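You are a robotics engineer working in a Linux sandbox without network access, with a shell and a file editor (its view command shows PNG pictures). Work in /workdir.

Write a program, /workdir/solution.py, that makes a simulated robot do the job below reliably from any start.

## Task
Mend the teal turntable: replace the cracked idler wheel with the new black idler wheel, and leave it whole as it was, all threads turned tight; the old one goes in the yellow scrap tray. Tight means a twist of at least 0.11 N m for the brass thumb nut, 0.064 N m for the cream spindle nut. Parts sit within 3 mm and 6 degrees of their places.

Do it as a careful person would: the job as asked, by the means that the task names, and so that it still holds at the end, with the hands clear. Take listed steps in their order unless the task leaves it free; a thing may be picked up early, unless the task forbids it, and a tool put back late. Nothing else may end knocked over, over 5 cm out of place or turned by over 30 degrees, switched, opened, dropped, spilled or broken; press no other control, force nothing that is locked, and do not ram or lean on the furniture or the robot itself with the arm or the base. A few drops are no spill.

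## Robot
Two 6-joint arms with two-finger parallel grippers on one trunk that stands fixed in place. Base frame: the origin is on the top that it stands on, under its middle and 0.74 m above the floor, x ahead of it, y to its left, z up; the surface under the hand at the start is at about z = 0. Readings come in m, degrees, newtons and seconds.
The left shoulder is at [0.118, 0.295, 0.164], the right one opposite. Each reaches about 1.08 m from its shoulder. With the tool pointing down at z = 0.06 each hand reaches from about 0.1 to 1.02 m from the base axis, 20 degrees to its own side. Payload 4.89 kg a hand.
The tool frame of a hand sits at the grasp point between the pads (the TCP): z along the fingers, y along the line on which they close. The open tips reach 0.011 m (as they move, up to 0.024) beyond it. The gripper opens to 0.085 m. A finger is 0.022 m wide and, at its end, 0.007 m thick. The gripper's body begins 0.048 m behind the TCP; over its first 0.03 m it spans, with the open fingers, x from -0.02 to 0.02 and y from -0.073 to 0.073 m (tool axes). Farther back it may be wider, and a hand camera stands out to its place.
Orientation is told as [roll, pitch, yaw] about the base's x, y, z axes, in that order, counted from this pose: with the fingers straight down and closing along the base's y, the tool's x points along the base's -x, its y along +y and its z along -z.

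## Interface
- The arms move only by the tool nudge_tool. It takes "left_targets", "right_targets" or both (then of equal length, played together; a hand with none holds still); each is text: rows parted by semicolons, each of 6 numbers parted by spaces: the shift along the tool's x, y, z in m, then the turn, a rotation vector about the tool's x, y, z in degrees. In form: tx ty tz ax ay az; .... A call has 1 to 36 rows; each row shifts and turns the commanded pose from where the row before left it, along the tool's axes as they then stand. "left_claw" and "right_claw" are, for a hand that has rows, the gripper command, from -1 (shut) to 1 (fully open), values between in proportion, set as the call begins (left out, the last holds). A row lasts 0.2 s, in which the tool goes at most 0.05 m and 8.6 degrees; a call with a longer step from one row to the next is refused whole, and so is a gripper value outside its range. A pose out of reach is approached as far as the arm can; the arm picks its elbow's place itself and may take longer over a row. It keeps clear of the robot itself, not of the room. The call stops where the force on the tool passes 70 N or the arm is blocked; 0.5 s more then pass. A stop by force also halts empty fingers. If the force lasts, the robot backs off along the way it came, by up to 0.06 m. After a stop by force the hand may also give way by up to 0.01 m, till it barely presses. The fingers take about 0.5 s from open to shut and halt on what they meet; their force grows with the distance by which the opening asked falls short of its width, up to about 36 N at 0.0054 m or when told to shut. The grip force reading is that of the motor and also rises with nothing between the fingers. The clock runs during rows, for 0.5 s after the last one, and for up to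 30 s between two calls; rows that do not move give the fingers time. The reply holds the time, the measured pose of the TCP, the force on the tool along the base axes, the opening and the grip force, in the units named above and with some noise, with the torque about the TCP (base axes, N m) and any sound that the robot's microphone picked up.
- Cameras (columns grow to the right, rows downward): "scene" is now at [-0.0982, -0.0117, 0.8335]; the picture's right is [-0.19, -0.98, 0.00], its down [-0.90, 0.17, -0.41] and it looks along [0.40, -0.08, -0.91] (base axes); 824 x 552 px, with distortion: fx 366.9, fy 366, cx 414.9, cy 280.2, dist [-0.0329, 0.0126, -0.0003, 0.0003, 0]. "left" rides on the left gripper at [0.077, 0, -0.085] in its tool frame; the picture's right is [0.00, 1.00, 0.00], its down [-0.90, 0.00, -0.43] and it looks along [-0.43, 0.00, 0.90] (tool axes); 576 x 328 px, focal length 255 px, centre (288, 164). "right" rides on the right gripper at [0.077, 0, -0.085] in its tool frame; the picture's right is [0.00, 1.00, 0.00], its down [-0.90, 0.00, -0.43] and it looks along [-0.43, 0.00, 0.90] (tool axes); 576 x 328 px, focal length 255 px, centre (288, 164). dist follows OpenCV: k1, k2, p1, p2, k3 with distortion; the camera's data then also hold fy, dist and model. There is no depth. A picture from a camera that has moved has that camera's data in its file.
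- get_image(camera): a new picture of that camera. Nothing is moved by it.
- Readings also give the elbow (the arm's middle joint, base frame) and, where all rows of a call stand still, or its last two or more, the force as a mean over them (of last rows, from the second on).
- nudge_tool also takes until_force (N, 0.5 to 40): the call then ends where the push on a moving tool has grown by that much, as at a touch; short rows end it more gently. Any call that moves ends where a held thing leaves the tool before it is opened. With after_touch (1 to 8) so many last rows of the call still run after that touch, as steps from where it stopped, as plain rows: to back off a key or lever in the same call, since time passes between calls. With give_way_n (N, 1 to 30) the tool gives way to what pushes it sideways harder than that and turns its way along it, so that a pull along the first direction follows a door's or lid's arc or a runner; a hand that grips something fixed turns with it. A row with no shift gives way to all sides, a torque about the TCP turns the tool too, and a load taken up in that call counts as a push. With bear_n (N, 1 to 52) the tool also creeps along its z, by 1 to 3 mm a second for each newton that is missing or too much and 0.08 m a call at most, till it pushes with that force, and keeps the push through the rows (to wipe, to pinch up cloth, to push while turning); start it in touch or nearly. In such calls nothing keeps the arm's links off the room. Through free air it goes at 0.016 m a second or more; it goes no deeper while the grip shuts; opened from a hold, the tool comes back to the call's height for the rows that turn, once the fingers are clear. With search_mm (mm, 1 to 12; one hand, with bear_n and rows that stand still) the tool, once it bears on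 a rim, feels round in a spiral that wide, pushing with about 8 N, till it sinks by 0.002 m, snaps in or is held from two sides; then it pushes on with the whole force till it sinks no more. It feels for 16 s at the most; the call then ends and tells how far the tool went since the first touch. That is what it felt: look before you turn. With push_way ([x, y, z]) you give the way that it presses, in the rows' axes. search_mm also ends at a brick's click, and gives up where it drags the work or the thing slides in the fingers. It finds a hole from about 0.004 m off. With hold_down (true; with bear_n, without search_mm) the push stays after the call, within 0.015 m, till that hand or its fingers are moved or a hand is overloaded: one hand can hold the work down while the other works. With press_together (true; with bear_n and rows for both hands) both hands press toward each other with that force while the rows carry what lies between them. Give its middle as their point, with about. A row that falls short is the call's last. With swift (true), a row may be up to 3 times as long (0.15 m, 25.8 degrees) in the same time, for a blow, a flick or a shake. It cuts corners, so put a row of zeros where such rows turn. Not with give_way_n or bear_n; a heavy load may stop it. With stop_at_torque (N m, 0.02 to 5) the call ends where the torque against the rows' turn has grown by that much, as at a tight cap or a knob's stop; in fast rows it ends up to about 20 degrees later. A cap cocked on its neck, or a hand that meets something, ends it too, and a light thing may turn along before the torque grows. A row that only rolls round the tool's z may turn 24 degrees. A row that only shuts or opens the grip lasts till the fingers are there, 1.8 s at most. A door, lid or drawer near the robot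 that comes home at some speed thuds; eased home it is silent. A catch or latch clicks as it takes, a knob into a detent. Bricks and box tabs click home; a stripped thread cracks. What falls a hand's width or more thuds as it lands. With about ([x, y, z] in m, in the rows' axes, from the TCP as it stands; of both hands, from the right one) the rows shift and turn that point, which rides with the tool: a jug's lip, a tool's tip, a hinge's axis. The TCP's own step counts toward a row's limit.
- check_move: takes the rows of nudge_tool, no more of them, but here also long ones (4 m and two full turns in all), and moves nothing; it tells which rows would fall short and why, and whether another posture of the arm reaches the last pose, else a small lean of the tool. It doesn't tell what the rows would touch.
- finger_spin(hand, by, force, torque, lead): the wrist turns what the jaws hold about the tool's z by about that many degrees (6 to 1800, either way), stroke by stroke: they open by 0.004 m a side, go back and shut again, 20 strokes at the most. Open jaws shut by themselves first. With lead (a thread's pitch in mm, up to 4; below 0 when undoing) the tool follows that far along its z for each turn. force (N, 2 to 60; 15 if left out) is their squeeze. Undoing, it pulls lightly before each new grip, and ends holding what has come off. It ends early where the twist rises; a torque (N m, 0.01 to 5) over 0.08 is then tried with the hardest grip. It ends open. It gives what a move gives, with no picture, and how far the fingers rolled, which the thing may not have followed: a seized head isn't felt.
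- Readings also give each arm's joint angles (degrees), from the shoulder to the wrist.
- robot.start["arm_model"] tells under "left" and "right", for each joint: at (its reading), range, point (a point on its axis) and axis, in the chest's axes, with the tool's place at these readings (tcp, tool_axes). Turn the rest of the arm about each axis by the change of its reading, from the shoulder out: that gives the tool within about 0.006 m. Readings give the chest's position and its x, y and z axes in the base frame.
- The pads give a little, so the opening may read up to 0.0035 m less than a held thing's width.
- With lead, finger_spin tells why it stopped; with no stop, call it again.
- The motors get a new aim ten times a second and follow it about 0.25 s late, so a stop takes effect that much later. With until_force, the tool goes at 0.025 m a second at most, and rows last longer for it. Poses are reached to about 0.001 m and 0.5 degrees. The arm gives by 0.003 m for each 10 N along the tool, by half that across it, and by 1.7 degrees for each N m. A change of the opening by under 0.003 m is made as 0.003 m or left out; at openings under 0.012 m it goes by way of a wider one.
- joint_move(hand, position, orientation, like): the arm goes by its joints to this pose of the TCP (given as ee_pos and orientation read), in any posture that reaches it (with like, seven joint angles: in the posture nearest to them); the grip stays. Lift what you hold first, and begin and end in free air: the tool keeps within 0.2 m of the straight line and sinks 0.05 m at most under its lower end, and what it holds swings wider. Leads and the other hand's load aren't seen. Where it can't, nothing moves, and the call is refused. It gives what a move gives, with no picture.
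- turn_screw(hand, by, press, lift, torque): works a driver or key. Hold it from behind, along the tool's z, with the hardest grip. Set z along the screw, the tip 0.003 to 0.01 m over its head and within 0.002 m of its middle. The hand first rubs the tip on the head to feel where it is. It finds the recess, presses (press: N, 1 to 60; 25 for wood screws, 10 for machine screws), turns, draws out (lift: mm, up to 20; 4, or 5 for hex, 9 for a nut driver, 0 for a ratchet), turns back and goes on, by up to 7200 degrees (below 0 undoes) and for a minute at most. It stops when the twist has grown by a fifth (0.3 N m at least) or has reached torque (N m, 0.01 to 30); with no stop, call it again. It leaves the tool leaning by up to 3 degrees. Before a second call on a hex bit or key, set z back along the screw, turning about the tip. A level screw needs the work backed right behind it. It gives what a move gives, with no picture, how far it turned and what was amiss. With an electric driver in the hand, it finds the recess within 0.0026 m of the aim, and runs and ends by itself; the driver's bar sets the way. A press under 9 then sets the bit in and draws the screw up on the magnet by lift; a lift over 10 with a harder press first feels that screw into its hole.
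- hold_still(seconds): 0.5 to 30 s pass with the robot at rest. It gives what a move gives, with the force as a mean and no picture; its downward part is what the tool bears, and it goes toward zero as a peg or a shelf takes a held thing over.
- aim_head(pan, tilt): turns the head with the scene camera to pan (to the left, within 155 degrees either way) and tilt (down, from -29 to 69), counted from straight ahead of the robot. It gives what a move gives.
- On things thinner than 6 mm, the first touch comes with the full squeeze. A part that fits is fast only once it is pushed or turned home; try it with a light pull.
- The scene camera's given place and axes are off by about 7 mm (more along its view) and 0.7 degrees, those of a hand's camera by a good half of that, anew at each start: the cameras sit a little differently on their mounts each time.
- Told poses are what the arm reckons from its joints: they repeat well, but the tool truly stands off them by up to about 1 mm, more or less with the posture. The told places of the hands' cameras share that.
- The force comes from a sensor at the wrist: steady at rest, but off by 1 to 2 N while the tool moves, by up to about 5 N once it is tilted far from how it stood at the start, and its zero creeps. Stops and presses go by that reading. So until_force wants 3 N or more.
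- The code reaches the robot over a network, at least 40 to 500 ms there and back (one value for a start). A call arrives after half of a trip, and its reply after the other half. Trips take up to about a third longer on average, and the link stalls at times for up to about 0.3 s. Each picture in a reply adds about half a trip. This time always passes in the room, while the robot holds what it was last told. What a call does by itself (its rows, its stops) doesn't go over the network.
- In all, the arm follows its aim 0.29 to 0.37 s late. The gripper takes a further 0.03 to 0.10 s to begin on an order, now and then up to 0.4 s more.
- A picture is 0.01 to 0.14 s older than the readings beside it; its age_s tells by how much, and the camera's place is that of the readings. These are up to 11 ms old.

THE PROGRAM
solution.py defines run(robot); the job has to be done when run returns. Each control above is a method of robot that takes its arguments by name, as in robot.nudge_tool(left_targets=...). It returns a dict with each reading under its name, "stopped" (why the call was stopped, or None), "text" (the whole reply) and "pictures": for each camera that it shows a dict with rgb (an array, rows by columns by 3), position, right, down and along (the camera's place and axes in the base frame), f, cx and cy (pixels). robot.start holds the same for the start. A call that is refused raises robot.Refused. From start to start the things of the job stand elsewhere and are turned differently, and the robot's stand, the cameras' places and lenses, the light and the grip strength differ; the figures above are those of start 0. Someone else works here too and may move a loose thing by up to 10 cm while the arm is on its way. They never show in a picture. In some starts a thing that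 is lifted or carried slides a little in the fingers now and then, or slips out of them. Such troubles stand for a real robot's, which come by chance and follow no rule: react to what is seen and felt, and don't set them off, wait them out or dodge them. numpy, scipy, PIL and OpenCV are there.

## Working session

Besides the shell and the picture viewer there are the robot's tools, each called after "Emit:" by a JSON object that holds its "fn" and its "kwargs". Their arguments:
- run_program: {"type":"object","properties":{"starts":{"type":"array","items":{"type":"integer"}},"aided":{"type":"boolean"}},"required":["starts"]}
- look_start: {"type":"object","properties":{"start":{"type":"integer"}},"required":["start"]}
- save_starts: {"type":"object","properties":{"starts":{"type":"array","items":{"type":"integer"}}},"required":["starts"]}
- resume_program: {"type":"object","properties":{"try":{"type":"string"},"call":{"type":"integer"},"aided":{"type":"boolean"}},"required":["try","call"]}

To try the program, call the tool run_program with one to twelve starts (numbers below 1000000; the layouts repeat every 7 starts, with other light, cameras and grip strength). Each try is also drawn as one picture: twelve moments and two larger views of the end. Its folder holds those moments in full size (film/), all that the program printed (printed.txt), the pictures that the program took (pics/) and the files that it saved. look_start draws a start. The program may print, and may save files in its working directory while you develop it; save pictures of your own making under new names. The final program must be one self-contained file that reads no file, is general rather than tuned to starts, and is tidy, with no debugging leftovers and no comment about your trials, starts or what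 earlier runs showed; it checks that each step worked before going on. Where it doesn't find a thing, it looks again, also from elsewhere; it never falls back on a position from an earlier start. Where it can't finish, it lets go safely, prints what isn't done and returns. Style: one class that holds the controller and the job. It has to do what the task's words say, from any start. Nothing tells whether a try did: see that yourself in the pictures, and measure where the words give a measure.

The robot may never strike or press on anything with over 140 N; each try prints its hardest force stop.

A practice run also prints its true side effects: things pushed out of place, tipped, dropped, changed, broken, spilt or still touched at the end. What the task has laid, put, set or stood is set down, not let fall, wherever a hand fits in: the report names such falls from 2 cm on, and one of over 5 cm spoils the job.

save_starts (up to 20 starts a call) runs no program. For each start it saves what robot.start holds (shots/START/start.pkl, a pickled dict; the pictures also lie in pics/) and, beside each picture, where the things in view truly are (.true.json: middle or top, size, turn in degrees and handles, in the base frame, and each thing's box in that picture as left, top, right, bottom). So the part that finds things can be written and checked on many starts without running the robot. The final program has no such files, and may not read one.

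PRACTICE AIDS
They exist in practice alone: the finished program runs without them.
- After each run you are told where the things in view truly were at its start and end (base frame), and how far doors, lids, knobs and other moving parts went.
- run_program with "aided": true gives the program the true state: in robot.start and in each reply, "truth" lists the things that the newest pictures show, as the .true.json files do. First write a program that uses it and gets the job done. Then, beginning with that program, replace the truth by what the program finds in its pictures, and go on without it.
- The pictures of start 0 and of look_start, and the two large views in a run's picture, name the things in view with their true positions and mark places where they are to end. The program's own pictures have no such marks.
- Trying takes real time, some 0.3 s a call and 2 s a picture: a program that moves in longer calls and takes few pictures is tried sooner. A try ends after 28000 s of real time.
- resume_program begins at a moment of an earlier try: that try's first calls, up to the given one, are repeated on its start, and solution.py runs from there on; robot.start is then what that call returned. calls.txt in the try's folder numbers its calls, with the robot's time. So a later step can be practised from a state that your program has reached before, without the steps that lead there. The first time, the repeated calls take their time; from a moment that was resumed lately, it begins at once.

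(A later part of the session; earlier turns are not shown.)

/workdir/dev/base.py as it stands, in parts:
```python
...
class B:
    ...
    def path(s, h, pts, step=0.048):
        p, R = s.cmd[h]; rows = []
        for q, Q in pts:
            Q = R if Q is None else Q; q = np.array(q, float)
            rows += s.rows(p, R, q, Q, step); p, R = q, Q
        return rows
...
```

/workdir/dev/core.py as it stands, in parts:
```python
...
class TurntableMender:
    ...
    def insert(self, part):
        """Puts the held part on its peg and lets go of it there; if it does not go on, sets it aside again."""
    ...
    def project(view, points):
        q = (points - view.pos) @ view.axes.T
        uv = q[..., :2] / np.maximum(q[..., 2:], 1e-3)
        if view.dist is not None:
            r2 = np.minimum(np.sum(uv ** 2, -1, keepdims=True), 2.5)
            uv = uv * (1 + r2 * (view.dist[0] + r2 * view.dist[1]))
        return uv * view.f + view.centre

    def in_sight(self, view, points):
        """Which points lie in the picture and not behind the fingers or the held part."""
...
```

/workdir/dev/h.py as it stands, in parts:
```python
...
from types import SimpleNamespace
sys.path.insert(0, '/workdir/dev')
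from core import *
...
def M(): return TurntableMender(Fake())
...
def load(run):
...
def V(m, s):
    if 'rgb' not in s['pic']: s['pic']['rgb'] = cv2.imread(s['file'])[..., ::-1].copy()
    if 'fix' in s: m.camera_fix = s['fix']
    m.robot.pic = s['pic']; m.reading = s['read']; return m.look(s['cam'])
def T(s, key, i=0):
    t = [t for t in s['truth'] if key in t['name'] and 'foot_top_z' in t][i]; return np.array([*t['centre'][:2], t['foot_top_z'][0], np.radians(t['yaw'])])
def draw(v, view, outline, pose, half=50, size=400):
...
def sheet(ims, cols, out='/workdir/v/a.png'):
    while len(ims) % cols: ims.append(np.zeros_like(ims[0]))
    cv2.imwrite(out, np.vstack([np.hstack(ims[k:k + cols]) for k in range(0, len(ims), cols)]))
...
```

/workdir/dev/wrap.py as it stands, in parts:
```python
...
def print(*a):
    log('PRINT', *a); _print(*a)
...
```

Emit:
{"fn": "run_program", "kwargs": {"starts": [44,45,46,47,48,49,50,51,52,53,54,55], "aided": true}}

```text
start 44: the program ran to its end; ended at 1408 s after 659 calls; force stops 0; side effects: none; picture: runs/020_start44/film.png
truly, at the start (base frame, m): teal turntable middle [0.2, 0.015, 0.062], turned -94.0 degrees; black idler wheel middle [0.074, -0.262, 0.024], turned -102.0 degrees; turntable platter middle [0.203, 0.052, 0.081], turned -94.0 degrees; red centre ring middle [0.203, 0.052, 0.101], turned -94.0 degrees; cream spindle nut middle [0.203, 0.052, 0.119], turned -94.0 degrees; yellow scrap tray top [0.245, -0.25, 0.004], turned -121.0 degrees; turntable leaflet middle [0.447, 0.028, 0.133], turned -87.0 degrees; red bead middle [0.51, -0.4, 0.014], turned -8.0 degrees; yellow scrap tray middle [0.245, -0.25, 0.013], turned -121.0 degrees; orange flannel middle [0.596, 0.442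, 0.007], its own corners [[0.685, 0.589, 0.001], [0.535, 0.593, 0.001], [0.523, 0.293, 0.001], [0.622, 0.293, 0.021]], 40% lying open
truly, at the end (base frame, m): teal turntable middle [0.199, 0.015, 0.062], turned -94.0 degrees; turntable platter middle [0.202, 0.053, 0.081], turned -95.0 degrees; red centre ring middle [0.203, 0.053, 0.101], turned -95.0 degrees; cream spindle nut middle [0.202, 0.053, 0.119], turned 96.0 degrees; cracked idler wheel middle [0.245, -0.249, 0.012], turned -135.0 degrees; yellow scrap tray top [0.245, -0.25, 0.004], turned -121.0 degrees; turntable leaflet middle [0.495, 0.011, 0.133], turned -100.0 degrees; yellow scrap tray middle [0.245, -0.25, 0.013], turned -121.0 degrees
Trying again: the cream spindle nut slipped out of the fingers.
Trying again: the blue keeper bar slipped out of the fingers.
Trying again: the brass thumb nut slipped out of the fingers.
Trying again: the platter slipped out of the fingers.
The turntable is mended.

start 45: the program ran to its end; ended at 754 s after 346 calls; force stops 0; side effects: none; picture: runs/020_start45/film.png
truly, at the start (base frame, m): teal turntable middle [0.184, 0.075, 0.062], turned -94.0 degrees; black idler wheel middle [0.064, -0.22, 0.024], turned -93.0 degrees; turntable platter middle [0.187, 0.113, 0.081], turned -94.0 degrees; red centre ring middle [0.187, 0.113, 0.101], turned -94.0 degrees; cream spindle nut middle [0.187, 0.113, 0.119], turned -94.0 degrees; yellow scrap tray top [0.256, -0.213, 0.004], turned -98.0 degrees; turntable leaflet middle [0.452, 0.059, 0.133], turned -83.0 degrees; orange flannel middle [0.596, 0.442, 0.007], its own corners [[0.685, 0.589, 0.001], [0.535, 0.593, 0.001], [0.523, 0.293, 0.001], [0.622, 0.293,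 0.021]], 40% lying open; red bead middle [0.51, -0.4, 0.014], turned -8.0 degrees; yellow scrap tray middle [0.256, -0.213, 0.013], turned -98.0 degrees
truly, at the end (base frame, m): teal turntable middle [0.184, 0.075, 0.062], turned -94.0 degrees; black idler wheel middle [0.202, -0.146, 0.021], turned 73.0 degrees; blue keeper bar middle [0.262, 0.155, 0.049], turned -93.0 degrees; brass thumb nut middle [0.257, 0.078, 0.052], turned -154.0 degrees; brass thumb nut middle [0.248, 0.039, 0.052], turned -146.0 degrees; cracked idler wheel middle [0.256, -0.214, 0.012], turned -136.0 degrees; yellow scrap tray top [0.256, -0.213, 0.004], turned -98.0 degrees; spare part board middle [0.064, -0.22, 0.013], turned -93.0 degrees; yellow scrap tray middle [0.256, -0.213, 0.013], turned -98.0 degrees
Trying again: the platter slipped out of the fingers.
Trying again: the blue keeper bar slipped out of the fingers.
Trying again: the black idler wheel slipped out of the fingers.
Stopped: the black idler wheel was not found. Not done: fit the new wheel; fit the blue keeper bar; screw on the first brass thumb nut; screw on the second brass thumb nut; fit the platter; fit the red centre ring; screw on the cream spindle nut.

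start 46: the program ran to its end; ended at 733 s after 274 calls; force stops 0; side effects: none; picture: runs/020_start46/film.png
truly, at the start (base frame, m): teal turntable middle [0.196, 0.037, 0.062], turned -96.0 degrees; black idler wheel middle [0.029, -0.266, 0.024], turned -70.0 degrees; turntable platter middle [0.2, 0.075, 0.081], turned -96.0 degrees; red centre ring middle [0.2, 0.075, 0.101], turned -96.0 degrees; cream spindle nut middle [0.2, 0.075, 0.119], turned -96.0 degrees; yellow scrap tray top [0.255, -0.22, 0.004], turned -88.0 degrees; turntable leaflet middle [0.444, 0.014, 0.133], turned -90.0 degrees; orange flannel middle [0.596, 0.442, 0.007], its own corners [[0.685, 0.589, 0.001], [0.535, 0.593, 0.001], [0.523, 0.293, 0.001], [0.622, 0.293, 0.021]], 40% lying open; red bead middle [0.51, -0.4, 0.014], turned -8.0 degrees; yellow scrap tray middle [0.255, -0.22, 0.013], turned -88.0 degrees
truly, at the end (base frame, m): teal turntable middle [0.196, 0.037, 0.062], turned -95.0 degrees; black idler wheel middle [0.029, -0.266, 0.024], turned -70.0 degrees; blue keeper bar middle [0.229, 0.071, 0.054], turned -60.0 degrees; brass thumb nut middle [0.269, 0.036, 0.052], turned -159.0 degrees; brass thumb nut middle [0.258, -0.003, 0.052], turned -152.0 degrees; cracked idler wheel middle [0.133, 0.081, 0.06], turned -96.0 degrees; yellow scrap tray top [0.255, -0.22, 0.004], turned -88.0 degrees; spare part board middle [0.029, -0.266, 0.013], turned -70.0 degrees; yellow scrap tray middle [0.255, -0.22, 0.013], turned -88.0 degrees
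Trying again: the blue keeper bar slipped out of the fingers.
Stopped: the blue keeper bar was not found. Not done: take off the blue keeper bar; put the cracked wheel in the scrap tray; fit the new wheel; fit the blue keeper bar; screw on the first brass thumb nut; screw on the second brass thumb nut; fit the platter; fit the red centre ring; screw on the cream spindle nut.

start 47: the program ran to its end; ended at 1138 s after 558 calls; force stops 0; side effects: none; picture: runs/020_start47/film.png
truly, at the start (base frame, m): teal turntable middle [0.199, 0.056, 0.062], turned -93.0 degrees; black idler wheel middle [0.038, -0.204, 0.024], turned -89.0 degrees; turntable platter middle [0.201, 0.094, 0.081], turned -93.0 degrees; red centre ring middle [0.201, 0.094, 0.101], turned -93.0 degrees; cream spindle nut middle [0.201, 0.094, 0.119], turned -93.0 degrees; yellow scrap tray top [0.256, -0.282, 0.004], turned -106.0 degrees; turntable leaflet middle [0.45, 0.005, 0.133], turned -91.0 degrees; orange flannel middle [0.596, 0.442, 0.007], its own corners [[0.685, 0.589, 0.001], [0.535, 0.593, 0.001], [0.523, 0.293, 0.001], [0.622, 0.293, 0.021]], 40% lying open; red bead middle [0.51, -0.4, 0.014], turned -8.0 degrees
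truly, at the end (base frame, m): teal turntable middle [0.199, 0.056, 0.062], turned -93.0 degrees; black idler wheel middle [0.205, 0.164, 0.054], turned 108.0 degrees; blue keeper bar middle [0.277, 0.134, 0.049], turned -94.0 degrees; turntable platter middle [0.346, 0.535, 0.029], turned -94.0 degrees; red centre ring middle [0.447, 0.439, 0.008], turned -90.0 degrees; brass thumb nut middle [0.271, 0.057, 0.052], turned -157.0 degrees; brass thumb nut middle [0.263, 0.017, 0.052], turned -149.0 degrees; cream spindle nut middle [0.333, 0.362, 0.009], turned -85.0 degrees; cracked idler wheel middle [0.256, -0.283, 0.012], turned -135.0 degrees; yellow scrap tray top [0.256, -0.282, 0.004], turned -106.0 degrees; turntable leaflet middle [0.45, 0.005, 0.133], turned -91.0 degrees
Trying again: the cream spindle nut slipped out of the fingers.
Trying again: the platter slipped out of the fingers.
Trying again: the blue keeper bar slipped out of the fingers.
Trying again: the black idler wheel slipped out of the fingers.
Stopped: the black idler wheel would not go on. Not done: fit the new wheel; fit the blue keeper bar; screw on the first brass thumb nut; screw on the second brass thumb nut; fit the platter; fit the red centre ring; screw on the cream spindle nut.

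start 48: the program ran to its end; ended at 964 s after 569 calls; force stops 0; side effects: none; picture: runs/020_start48/film.png
truly, at the start (base frame, m): teal turntable middle [0.203, 0.062, 0.062], turned -95.0 degrees; black idler wheel middle [0.067, -0.214, 0.024], turned -94.0 degrees; turntable platter middle [0.206, 0.1, 0.081], turned -95.0 degrees; red centre ring middle [0.206, 0.1, 0.101], turned -95.0 degrees; cream spindle nut middle [0.206, 0.1, 0.119], turned -95.0 degrees; yellow scrap tray top [0.25, -0.288, 0.004], turned -78.0 degrees; orange flannel middle [0.596, 0.442, 0.007], its own corners [[0.685, 0.589, 0.001], [0.535, 0.593, 0.001], [0.523, 0.293, 0.001], [0.622, 0.293, 0.021]], 40% lying open; turntable leaflet middle [0.454, 0.035, 0.133], turned -95.0 degrees; red bead middle [0.51, -0.4, 0.014], turned -8.0 degrees; yellow scrap tray middle [0.25, -0.288, 0.013], turned -78.0 degrees
truly, at the end (base frame, m): teal turntable middle [0.203, 0.062, 0.062], turned -94.0 degrees; black idler wheel middle [0.21, 0.17, 0.054], turned -145.0 degrees; blue keeper bar middle [0.28, 0.14, 0.049], turned -94.0 degrees; turntable platter middle [0.345, 0.53, 0.029], turned -93.0 degrees; red centre ring middle [0.439, 0.431, 0.008], turned -90.0 degrees; brass thumb nut middle [0.275, 0.063, 0.052], turned -160.0 degrees; brass thumb nut middle [0.265, 0.024, 0.052], turned -151.0 degrees; cream spindle nut middle [0.354, 0.384, 0.009], turned -77.0 degrees; cracked idler wheel middle [0.251, -0.288, 0.012], turned -135.0 degrees; yellow scrap tray top [0.25, -0.288, 0.004], turned -78.0 degrees; turntable leaflet middle [0.454, 0.035, 0.133], turned -95.0 degrees
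Trying again: the cream spindle nut slipped out of the fingers.
Trying again: the platter slipped out of the fingers.
Trying again: the blue keeper bar slipped out of the fingers.
Trying again: the black idler wheel slipped out of the fingers.
Stopped: the black idler wheel would not go on. Not done: fit the new wheel; fit the blue keeper bar; screw on the first brass thumb nut; screw on the second brass thumb nut; fit the platter; fit the red centre ring; screw on the cream spindle nut.

start 49: the program ran to its end; ended at 856 s after 484 calls; force stops 1, the hardest at 70 N; side effects: none; picture: runs/020_start49/film.png
truly, at the start (base frame, m): teal turntable middle [0.209, 0.067, 0.062], turned -97.0 degrees; black idler wheel middle [0.037, -0.232, 0.024], turned -101.0 degrees; turntable platter middle [0.213, 0.105, 0.081], turned -97.0 degrees; red centre ring middle [0.213, 0.105, 0.101], turned -97.0 degrees; cream spindle nut middle [0.213, 0.105, 0.119], turned -97.0 degrees; yellow scrap tray top [0.23, -0.192, 0.004], turned -113.0 degrees; turntable leaflet middle [0.457, 0.027, 0.133], turned -88.0 degrees; orange flannel middle [0.596, 0.442, 0.007], its own corners [[0.685, 0.589, 0.001], [0.535, 0.593, 0.001], [0.523, 0.293, 0.001], [0.622, 0.293, 0.021]], 40% lying open; red bead middle [0.51, -0.4, 0.014], turned -8.0 degrees; yellow scrap tray middle [0.23, -0.192, 0.013], turned -113.0 degrees
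truly, at the end (base frame, m): teal turntable middle [0.208, 0.069, 0.062], turned -96.0 degrees; black idler wheel middle [0.219, 0.176, 0.054], turned -92.0 degrees; blue keeper bar middle [0.289, 0.144, 0.049], turned -96.0 degrees; turntable platter middle [0.35, 0.525, 0.029], turned -89.0 degrees; red centre ring middle [0.434, 0.421, 0.008], turned -90.0 degrees; brass thumb nut middle [0.281, 0.066, 0.052], turned -169.0 degrees; brass thumb nut middle [0.271, 0.028, 0.052], turned -156.0 degrees; cream spindle nut middle [0.365, 0.39, 0.009], turned -163.0 degrees; cracked idler wheel middle [0.229, -0.192, 0.012], turned -135.0 degrees; yellow scrap tray top [0.23, -0.192, 0.004], turned -113.0 degrees; turntable leaflet middle [0.457, 0.027, 0.133], turned -88.0 degrees
Trying again: the platter slipped out of the fingers.
Trying again: the black idler wheel slipped out of the fingers.
Stopped: the black idler wheel would not go on. Not done: fit the new wheel; fit the blue keeper bar; screw on the first brass thumb nut; screw on the second brass thumb nut; fit the platter; fit the red centre ring; screw on the cream spindle nut.

start 50: the program ran to its end; ended at 1219 s after 648 calls; force stops 0; side effects: none; picture: runs/020_start50/film.png
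truly, at the start (base frame, m): teal turntable middle [0.194, 0.004, 0.062], turned -91.0 degrees; black idler wheel middle [0.082, -0.247, 0.024], turned -84.0 degrees; turntable platter middle [0.195, 0.042, 0.081], turned -91.0 degrees; red centre ring middle [0.195, 0.042, 0.101], turned -91.0 degrees; cream spindle nut middle [0.195, 0.042, 0.119], turned -91.0 degrees; yellow scrap tray top [0.238, -0.29, 0.004], turned -93.0 degrees; red bead middle [0.51, -0.4, 0.014], turned -8.0 degrees; turntable leaflet middle [0.434, 0.023, 0.133], turned -93.0 degrees; yellow scrap tray middle [0.238, -0.29, 0.013], turned -93.0 degrees; orange flannel middle [0.596, 0.442, 0.007], its own corners [[0.685, 0.589, 0.001], [0.535, 0.593, 0.001], [0.523, 0.293, 0.001], [0.622, 0.293, 0.021]], 40% lying open
truly, at the end (base frame, m): teal turntable middle [0.194, 0.004, 0.062], turned -92.0 degrees; turntable platter middle [0.195, 0.042, 0.081], turned -92.0 degrees; red centre ring middle [0.194, 0.042, 0.101], turned -86.0 degrees; cream spindle nut middle [0.195, 0.042, 0.119], turned -142.0 degrees; cracked idler wheel middle [0.237, -0.29, 0.012], turned -51.0 degrees; yellow scrap tray top [0.238, -0.29, 0.004], turned -93.0 degrees; turntable leaflet middle [0.434, 0.023, 0.133], turned -93.0 degrees; spare part board middle [0.082, -0.247, 0.013], turned -84.0 degrees; yellow scrap tray middle [0.238, -0.29, 0.013], turned -93.0 degrees
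Trying again: the brass thumb nut slipped out of the fingers.
Trying again: the cracked idler wheel slipped out of the fingers.
Trying again: the blue keeper bar slipped out of the fingers.
Trying again: the brass thumb nut slipped out of the fingers.
The turntable is mended.

start 51: the program ran to its end; ended at 704 s after 381 calls; force stops 0; side effects: none; picture: runs/020_start51/film.png
truly, at the start (base frame, m): teal turntable middle [0.2, 0.015, 0.062], turned -94.0 degrees; black idler wheel middle [0.074, -0.262, 0.024], turned -102.0 degrees; turntable platter middle [0.203, 0.052, 0.081], turned -94.0 degrees; red centre ring middle [0.203, 0.052, 0.101], turned -94.0 degrees; cream spindle nut middle [0.203, 0.052, 0.119], turned -94.0 degrees; yellow scrap tray top [0.245, -0.25, 0.004], turned -121.0 degrees; turntable leaflet middle [0.447, 0.028, 0.133], turned -87.0 degrees; red bead middle [0.51, -0.4, 0.014], turned -8.0 degrees; orange flannel middle [0.596, 0.442, 0.007], its own corners [[0.685, 0.589, 0.001], [0.535, 0.593, 0.001], [0.523, 0.293, 0.001], [0.622, 0.293, 0.021]], 40% lying open
truly, at the end (base frame, m): teal turntable middle [0.2, 0.015, 0.062], turned -94.0 degrees; black idler wheel middle [0.116, -0.192, 0.014], turned 6.0 degrees; blue keeper bar middle [0.279, 0.092, 0.049], turned -94.0 degrees; turntable platter middle [0.351, 0.526, 0.029], turned -91.0 degrees; red centre ring middle [0.436, 0.42, 0.008], turned -95.0 degrees; brass thumb nut middle [0.274, 0.015, 0.052], turned -153.0 degrees; brass thumb nut middle [0.264, -0.024, 0.052], turned -147.0 degrees; cream spindle nut middle [0.365, 0.39, 0.009], turned -150.0 degrees; cracked idler wheel middle [0.245, -0.25, 0.012], turned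 -136.0 degrees; yellow scrap tray top [0.245, -0.25, 0.004], turned -121.0 degrees; yellow scrap tray middle [0.245, -0.25, 0.013], turned -121.0 degrees; spare part board middle [0.074, -0.262, 0.013], turned -102.0 degrees; turntable leaflet middle [0.447, 0.028, 0.133], turned -87.0 degrees; red bead middle [0.51, -0.4, 0.014], turned -8.0 degrees
Trying again: the red centre ring slipped out of the fingers.
Trying again: the platter slipped out of the fingers.
Trying again: the black idler wheel slipped out of the fingers.
Stopped: the black idler wheel was not found. Not done: fit the new wheel; fit the blue keeper bar; screw on the first brass thumb nut; screw on the second brass thumb nut; fit the platter; fit the red centre ring; screw on the cream spindle nut.

start 52: the program ran to its end; ended at 1649 s after 770 calls; force stops 0; side effects: none; picture: runs/020_start52/film.png
truly, at the start (base frame, m): teal turntable middle [0.184, 0.075, 0.062], turned -94.0 degrees; black idler wheel middle [0.064, -0.22, 0.024], turned -93.0 degrees; turntable platter middle [0.187, 0.113, 0.081], turned -94.0 degrees; red centre ring middle [0.187, 0.113, 0.101], turned -94.0 degrees; cream spindle nut middle [0.187, 0.113, 0.119], turned -94.0 degrees; yellow scrap tray top [0.256, -0.213, 0.004], turned -98.0 degrees; turntable leaflet middle [0.452, 0.059, 0.133], turned -83.0 degrees; orange flannel middle [0.596, 0.442, 0.007], its own corners [[0.685, 0.589, 0.001], [0.535, 0.593, 0.001], [0.523, 0.293, 0.001], [0.622, 0.293, 0.021]], 40% lying open
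truly, at the end (base frame, m): teal turntable middle [0.183, 0.076, 0.062], turned -94.0 degrees; turntable platter middle [0.186, 0.114, 0.081], turned -94.0 degrees; red centre ring middle [0.186, 0.113, 0.101], turned -96.0 degrees; cream spindle nut middle [0.271, 0.253, 0.009], turned 8.0 degrees; cracked idler wheel middle [0.256, -0.214, 0.012], turned -135.0 degrees; yellow scrap tray top [0.256, -0.213, 0.004], turned -98.0 degrees; turntable leaflet middle [0.452, 0.059, 0.133], turned -83.0 degrees; yellow scrap tray middle [0.256, -0.213, 0.013], turned -98.0 degrees
Trying again: the cream spindle nut slipped out of the fingers.
Trying again: the blue keeper bar slipped out of the fingers.
Trying again: the brass thumb nut slipped out of the fingers.
Trying again: the cream spindle nut slipped out of the fingers.
Stopped: the cream spindle nut would not go on. Not done: screw on the cream spindle nut.

start 53: the program ran to its end; ended at 621 s after 295 calls; force stops 0; side effects: rp worn was dropped, not set down; picture: runs/020_start53/film.png
truly, at the start (base frame, m): teal turntable middle [0.196, 0.037, 0.062], turned -96.0 degrees; black idler wheel middle [0.029, -0.266, 0.024], turned -70.0 degrees; turntable platter middle [0.2, 0.075, 0.081], turned -96.0 degrees; red centre ring middle [0.2, 0.075, 0.101], turned -96.0 degrees; cream spindle nut middle [0.2, 0.075, 0.119], turned -96.0 degrees; yellow scrap tray top [0.255, -0.22, 0.004], turned -88.0 degrees; turntable leaflet middle [0.444, 0.014, 0.133], turned -90.0 degrees; orange flannel middle [0.596, 0.442, 0.007], its own corners [[0.685, 0.589, 0.001], [0.535, 0.593, 0.001], [0.523, 0.293, 0.001], [0.622, 0.293, 0.021]], 40% lying open; yellow scrap tray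 middle [0.255, -0.22, 0.013], turned -88.0 degrees
truly, at the end (base frame, m): teal turntable middle [0.195, 0.037, 0.062], turned -96.0 degrees; black idler wheel middle [0.029, -0.266, 0.024], turned -70.0 degrees; blue keeper bar middle [0.275, 0.111, 0.049], turned -96.0 degrees; brass thumb nut middle [0.268, 0.035, 0.052], turned -158.0 degrees; brass thumb nut middle [0.258, -0.005, 0.052], turned -153.0 degrees; cracked idler wheel middle [0.23, -0.175, 0.025], turned -40.0 degrees; yellow scrap tray top [0.255, -0.22, 0.004], turned -88.0 degrees; spare part board middle [0.029, -0.266, 0.013], turned -70.0 degrees; yellow scrap tray middle [0.255, -0.22, 0.013], turned -88.0 degrees
Trying again: the blue keeper bar slipped out of the fingers.
Trying again: the cracked idler wheel slipped out of the fingers.
Stopped: the cracked idler wheel was not found. Not done: put the cracked wheel in the scrap tray; fit the new wheel; fit the blue keeper bar; screw on the first brass thumb nut; screw on the second brass thumb nut; fit the platter; fit the red centre ring; screw on the cream spindle nut.

start 54: the program ran to its end; ended at 1327 s after 642 calls; force stops 0; side effects: none; picture: runs/020_start54/film.png
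truly, at the start (base frame, m): teal turntable middle [0.199, 0.056, 0.062], turned -93.0 degrees; black idler wheel middle [0.038, -0.204, 0.024], turned -89.0 degrees; turntable platter middle [0.201, 0.094, 0.081], turned -93.0 degrees; red centre ring middle [0.201, 0.094, 0.101], turned -93.0 degrees; cream spindle nut middle [0.201, 0.094, 0.119], turned -93.0 degrees; yellow scrap tray top [0.256, -0.282, 0.004], turned -106.0 degrees; turntable leaflet middle [0.45, 0.005, 0.133], turned -91.0 degrees; orange flannel middle [0.596, 0.442, 0.007], its own corners [[0.685, 0.589, 0.001], [0.535, 0.593, 0.001], [0.523, 0.293, 0.001], [0.622, 0.293, 0.021]], 40% lying open; red bead middle [0.51, -0.4, 0.014], turned -8.0 degrees
truly, at the end (base frame, m): teal turntable middle [0.198, 0.056, 0.062], turned -93.0 degrees; turntable platter middle [0.201, 0.094, 0.081], turned -93.0 degrees; red centre ring middle [0.201, 0.094, 0.101], turned -122.0 degrees; cream spindle nut middle [0.201, 0.094, 0.119], turned -155.0 degrees; cracked idler wheel middle [0.256, -0.282, 0.012], turned -135.0 degrees; yellow scrap tray top [0.256, -0.282, 0.004], turned -106.0 degrees; turntable leaflet middle [0.45, 0.005, 0.133], turned -91.0 degrees
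Trying again: the red centre ring slipped out of the fingers.
Trying again: the brass thumb nut slipped out of the fingers.
Trying again: the red centre ring slipped out of the fingers.
The turntable is mended.

start 55: the program ran to its end; ended at 1156 s after 619 calls; force stops 0; side effects: none; picture: runs/020_start55/film.png
truly, at the start (base frame, m): teal turntable middle [0.203, 0.062, 0.062], turned -95.0 degrees; black idler wheel middle [0.067, -0.214, 0.024], turned -94.0 degrees; turntable platter middle [0.206, 0.1, 0.081], turned -95.0 degrees; red centre ring middle [0.206, 0.1, 0.101], turned -95.0 degrees; cream spindle nut middle [0.206, 0.1, 0.119], turned -95.0 degrees; yellow scrap tray top [0.25, -0.288, 0.004], turned -78.0 degrees; orange flannel middle [0.596, 0.442, 0.007], its own corners [[0.685, 0.589, 0.001], [0.535, 0.593, 0.001], [0.523, 0.293, 0.001], [0.622, 0.293, 0.021]], 40% lying open; turntable leaflet middle [0.454, 0.035, 0.133], turned -95.0 degrees; red bead middle [0.51, -0.4, 0.014], turned -8.0 degrees
truly, at the end (base frame, m): teal turntable middle [0.203, 0.063, 0.062], turned -94.0 degrees; turntable platter middle [0.205, 0.101, 0.081], turned -95.0 degrees; red centre ring middle [0.206, 0.1, 0.101], turned -94.0 degrees; cream spindle nut middle [0.205, 0.101, 0.119], turned -159.0 degrees; cracked idler wheel middle [0.25, -0.288, 0.012], turned -134.0 degrees; yellow scrap tray top [0.251, -0.288, 0.004], turned -78.0 degrees; turntable leaflet middle [0.454, 0.035, 0.133], turned -95.0 degrees
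Trying again: the blue keeper bar slipped out of the fingers.
Trying again: the brass thumb nut slipped out of the fingers.
The turntable is mended.
```

```bash
cd /workdir; for s in 44 45 46 47 48 49 50 51 52 53 54 55; do echo "== $s"; awk '/PRINT DROP/{print; f=1; next} f&&/LOCATED|Stopped/{print; f=0}' runs/020_start$s/log.txt | cut -c1-200; done
```

```text
== 44
PRINT DROP cream spindle nut [203.6 53.0 135.1]
     LOCATED cream spindle nut [203.0 52.6 116.0] fitted off seat [-0.1 0.1 6.0] [([0.203, 0.052], [0.116, 0.134], 0)]
PRINT DROP brass thumb nut [264.2 -24.6 136.6]
     LOCATED brass thumb nut [258.3 -22.7 46.0]   [([0.272, 0.014], [0.046, 0.058], 0), ([0.259, -0.023], [0.046, 0.058], 0)]
PRINT DROP platter [289.2 259.1 145.6]
     LOCATED platter [279.7 258.6 0.0]   [([0.28, 0.258], [0.0, 0.057], 0)]
== 45
PRINT DROP blue keeper bar [153.7 128.2 136.8]
     LOCATED blue keeper bar [171.0 132.8 46.0]   [([0.172, 0.132], [0.046, 0.052], 180)]
PRINT DROP black idler wheel [170.4 -70.1 138.9]
PRINT Stopped: the black idler wheel was not found. Not done: fit the new wheel; fit the blue keeper bar; screw on the first brass thumb nut; screw on the second brass thumb nut; fit the platter; fit 
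== 46
PRINT DROP blue keeper bar [202.9 97.1 136.2]
PRINT Stopped: the blue keeper bar was not found. Not done: take off the blue keeper bar; put the cracked wheel in the scrap tray; fit the new wheel; fit the blue keeper bar; screw on the first brass 
== 47
PRINT DROP cream spindle nut [282.2 251.3 135.3]
     LOCATED cream spindle nut [287.8 236.0 0.0]   [([0.287, 0.236], [0.0, 0.018], 0)]
PRINT DROP platter [321.9 334.1 147.1]
     LOCATED platter [323.6 334.7 0.0]   [([0.323, 0.335], [0.0, 0.057], 0)]
PRINT DROP blue keeper bar [170.3 106.7 136.3]
     LOCATED blue keeper bar [184.8 111.3 46.0]   [([0.184, 0.112], [0.046, 0.052], 180)]
PRINT DROP black idler wheel [149.4 57.7 136.4]
     LOCATED black idler wheel [193.4 45.6 52.0]   [([0.193, 0.046], [0.046, 0.062], 180), ([0.256, -0.283], [0.004, 0.02], 0)]
== 48
PRINT DROP cream spindle nut [281.8 251.7 135.8]
     LOCATED cream spindle nut [285.6 240.2 0.0]   [([0.286, 0.241], [0.0, 0.018], 0)]
PRINT DROP platter [321.1 334.9 147.6]
     LOCATED platter [321.8 339.7 0.0]   [([0.322, 0.34], [0.0, 0.057], 0)]
PRINT DROP blue keeper bar [174.5 114.0 137.0]
     LOCATED blue keeper bar [186.1 114.0 46.0]   [([0.186, 0.115], [0.046, 0.052], 180)]
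PRINT DROP black idler wheel [152.9 67.7 137.7]
     LOCATED black idler wheel [198.9 62.5 52.0]   [([0.199, 0.063], [0.046, 0.062], 180)]
== 49
PRINT DROP black idler wheel [37.2 -232.5 139.9]
     LOCATED black idler wheel [-32.5 -223.1 7.2]   [([-0.032, -0.223], [-0.003, 0.021], 172), ([0.229, -0.192], [0.004, 0.02], 0)]
== 50
PRINT DROP brass thumb nut [128.4 75.3 134.7]
     LOCATED brass thumb nut [128.9 75.2 80.0] fitted off seat [-0.3 -0.2 5.5] [([0.129, 0.075], [0.08, 0.092], 0), ([0.26, -0.032], [0.046, 0.058], 0)]
PRINT DROP cracked idler wheel [152.3 -39.0 138.7]
     LOCATED cracked idler wheel [152.5 -39.1 46.0]   [([0.082, -0.247], [0.016, 0.032], 0), ([0.153, -0.039], [0.046, 0.062], 0)]
PRINT DROP blue keeper bar [268.8 84.6 136.6]
     LOCATED blue keeper bar [257.6 80.8 46.0]   [([0.258, 0.081], [0.046, 0.052], 0)]
== 51
PRINT DROP red centre ring [201.9 52.8 137.4]
     LOCATED red centre ring [202.5 51.9 94.0] fitted off seat [0.1 -0.5 0.0] [([0.203, 0.052], [0.094, 0.109], 0)]
PRINT DROP black idler wheel [114.5 -187.0 138.6]
PRINT Stopped: the black idler wheel was not found. Not done: fit the new wheel; fit the blue keeper bar; screw on the first brass thumb nut; screw on the second brass thumb nut; fit the platter; fit 
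== 52
PRINT DROP cream spindle nut [186.9 113.3 135.5]
     LOCATED cream spindle nut [251.9 166.0 96.8]   [([0.252, 0.166], [0.094, 0.112], 180)]
PRINT DROP blue keeper bar [227.3 144.3 137.0]
     LOCATED blue keeper bar [218.9 140.8 46.0]   [([0.219, 0.141], [0.046, 0.052], 0)]
PRINT DROP brass thumb nut [223.0 93.6 136.1]
     LOCATED brass thumb nut [217.9 96.1 46.0]   [([0.218, 0.096], [0.046, 0.058], 0), ([0.117, 0.086], [0.074, 0.086], 0)]
PRINT DROP cream spindle nut [239.6 193.2 135.5]
PRINT Stopped: the cream spindle nut would not go on. Not done: screw on the cream spindle nut.
== 53
PRINT DROP blue keeper bar [204.1 95.7 137.4]
     LOCATED blue keeper bar [243.5 137.9 46.0]   [([0.244, 0.139], [0.046, 0.052], 180)]
PRINT DROP cracked idler wheel [229.2 -169.7 138.6]
PRINT Stopped: the cracked idler wheel was not found. Not done: put the cracked wheel in the scrap tray; fit the new wheel; fit the blue keeper bar; screw on the first brass thumb nut; screw on the se
== 54
PRINT DROP red centre ring [411.6 404.6 137.5]
     LOCATED red centre ring [406.8 405.3 2.0]   [([0.407, 0.405], [0.0, 0.015], 0)]
PRINT DROP brass thumb nut [273.5 56.6 136.2]
     LOCATED brass thumb nut [273.9 56.8 46.0]   [([0.273, 0.057], [0.046, 0.058], 0), ([0.132, 0.066], [0.074, 0.086], 0)]
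PRINT DROP red centre ring [338.8 320.6 137.1]
     LOCATED red centre ring [351.2 318.6 0.0]   [([0.351, 0.319], [0.0, 0.015], 0)]
== 55
PRINT DROP blue keeper bar [210.1 121.0 135.8]
     LOCATED blue keeper bar [255.5 129.6 46.0]   [([0.255, 0.13], [0.046, 0.052], 0)]
PRINT DROP brass thumb nut [276.0 58.8 135.8]
     LOCATED brass thumb nut [277.3 59.7 46.0]   [([0.277, 0.061], [0.046, 0.058], 0), ([0.137, 0.074], [0.074, 0.086], 0)]
```

```bash
cd /workdir; cat > /tmp/a.py <<'E'
import sys; sys.path.insert(0,'/workdir/dev')
from h import *
m=M(); ims=[]
for st,key in ((45,'black idler'),(46,'bar'),(47,'black idler'),(48,'black idler'),(49,'black idler'),(51,'black idler'),(52,'cream'),(53,'cracked')):
    S=load('020_start%d'%st); best=[]
    for i,s in list(enumerate(S))[-22:]:
        t=[t for t in s['truth'] if key in t['name'] and 'foot_top_z' in t]
        if t and s['cam']=='left' and not s['held']:
            c=np.array(t[0]['centre']); v=V(m,s)
            if m.in_sight(v,c[None])[0]: best.append((np.linalg.norm(v.pos-c),i,c,t[0]))
    best.sort(key=lambda b:b[0]); print(st,{k:v for k,v in best[0][3].items() if k!='box'})
    for d,i,c,t in (best[0],best[min(3,len(best)-1)]):
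        v=V(m,S[i]); uv=m.project(v,c)
        im=cv2.resize(cv2.getRectSubPix(np.clip(v.rgb[...,::-1],0,255).astype(np.uint8),(150,150),tuple(map(float,uv))),(400,400),interpolation=cv2.INTER_CUBIC)
        im=cv2.rotate(im,cv2.ROTATE_180); cv2.putText(im,'%d/%d'%(st,i),(5,20),0,.7,(255,255,255),2); ims.append(im)
sheet(ims,4)
E
python3 /tmp/a.py
```

```text
45 {'name': 'black idler wheel', 'centre': [0.202, -0.146, 0.021], 'size': [0.044, 0.044, 0.016], 'yaw': 73.0, 'tilt': 45, 'foot_top_z': [-0.002, 0.044]}
46 {'name': 'blue keeper bar', 'centre': [0.229, 0.071, 0.054], 'size': [0.08, 0.016, 0.006], 'yaw': -60.0, 'tilt': 90, 'foot_top_z': [0.046, 0.062]}
47 {'name': 'black idler wheel', 'centre': [0.206, 0.163, 0.054], 'size': [0.044, 0.044, 0.016], 'yaw': 107.0, 'tilt': 180, 'foot_top_z': [0.046, 0.062]}
48 {'name': 'black idler wheel', 'centre': [0.211, 0.17, 0.054], 'size': [0.044, 0.044, 0.016], 'yaw': -144.0, 'tilt': 180, 'foot_top_z': [0.046, 0.062]}
49 {'name': 'black idler wheel', 'centre': [0.219, 0.176, 0.054], 'size': [0.044, 0.044, 0.016], 'yaw': -92.0, 'tilt': 180, 'foot_top_z': [0.046, 0.062]}
51 {'name': 'black idler wheel', 'centre': [0.116, -0.192, 0.014], 'size': [0.044, 0.044, 0.016], 'yaw': 6.0, 'tilt': 146, 'foot_top_z': [-0.009, 0.036]}
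52 {'name': 'cream spindle nut', 'centre': [0.365, 0.396, 0.009], 'size': [0.032, 0.032, 0.018], 'yaw': -64.0, 'tilt': 180, 'foot_top_z': [0.0, 0.018]}
53 {'name': 'cracked idler wheel', 'centre': [0.132, 0.081, 0.06], 'size': [0.044, 0.044, 0.016], 'yaw': -96.0, 'tilt': 0, 'foot_top_z': [0.052, 0.068]}
```

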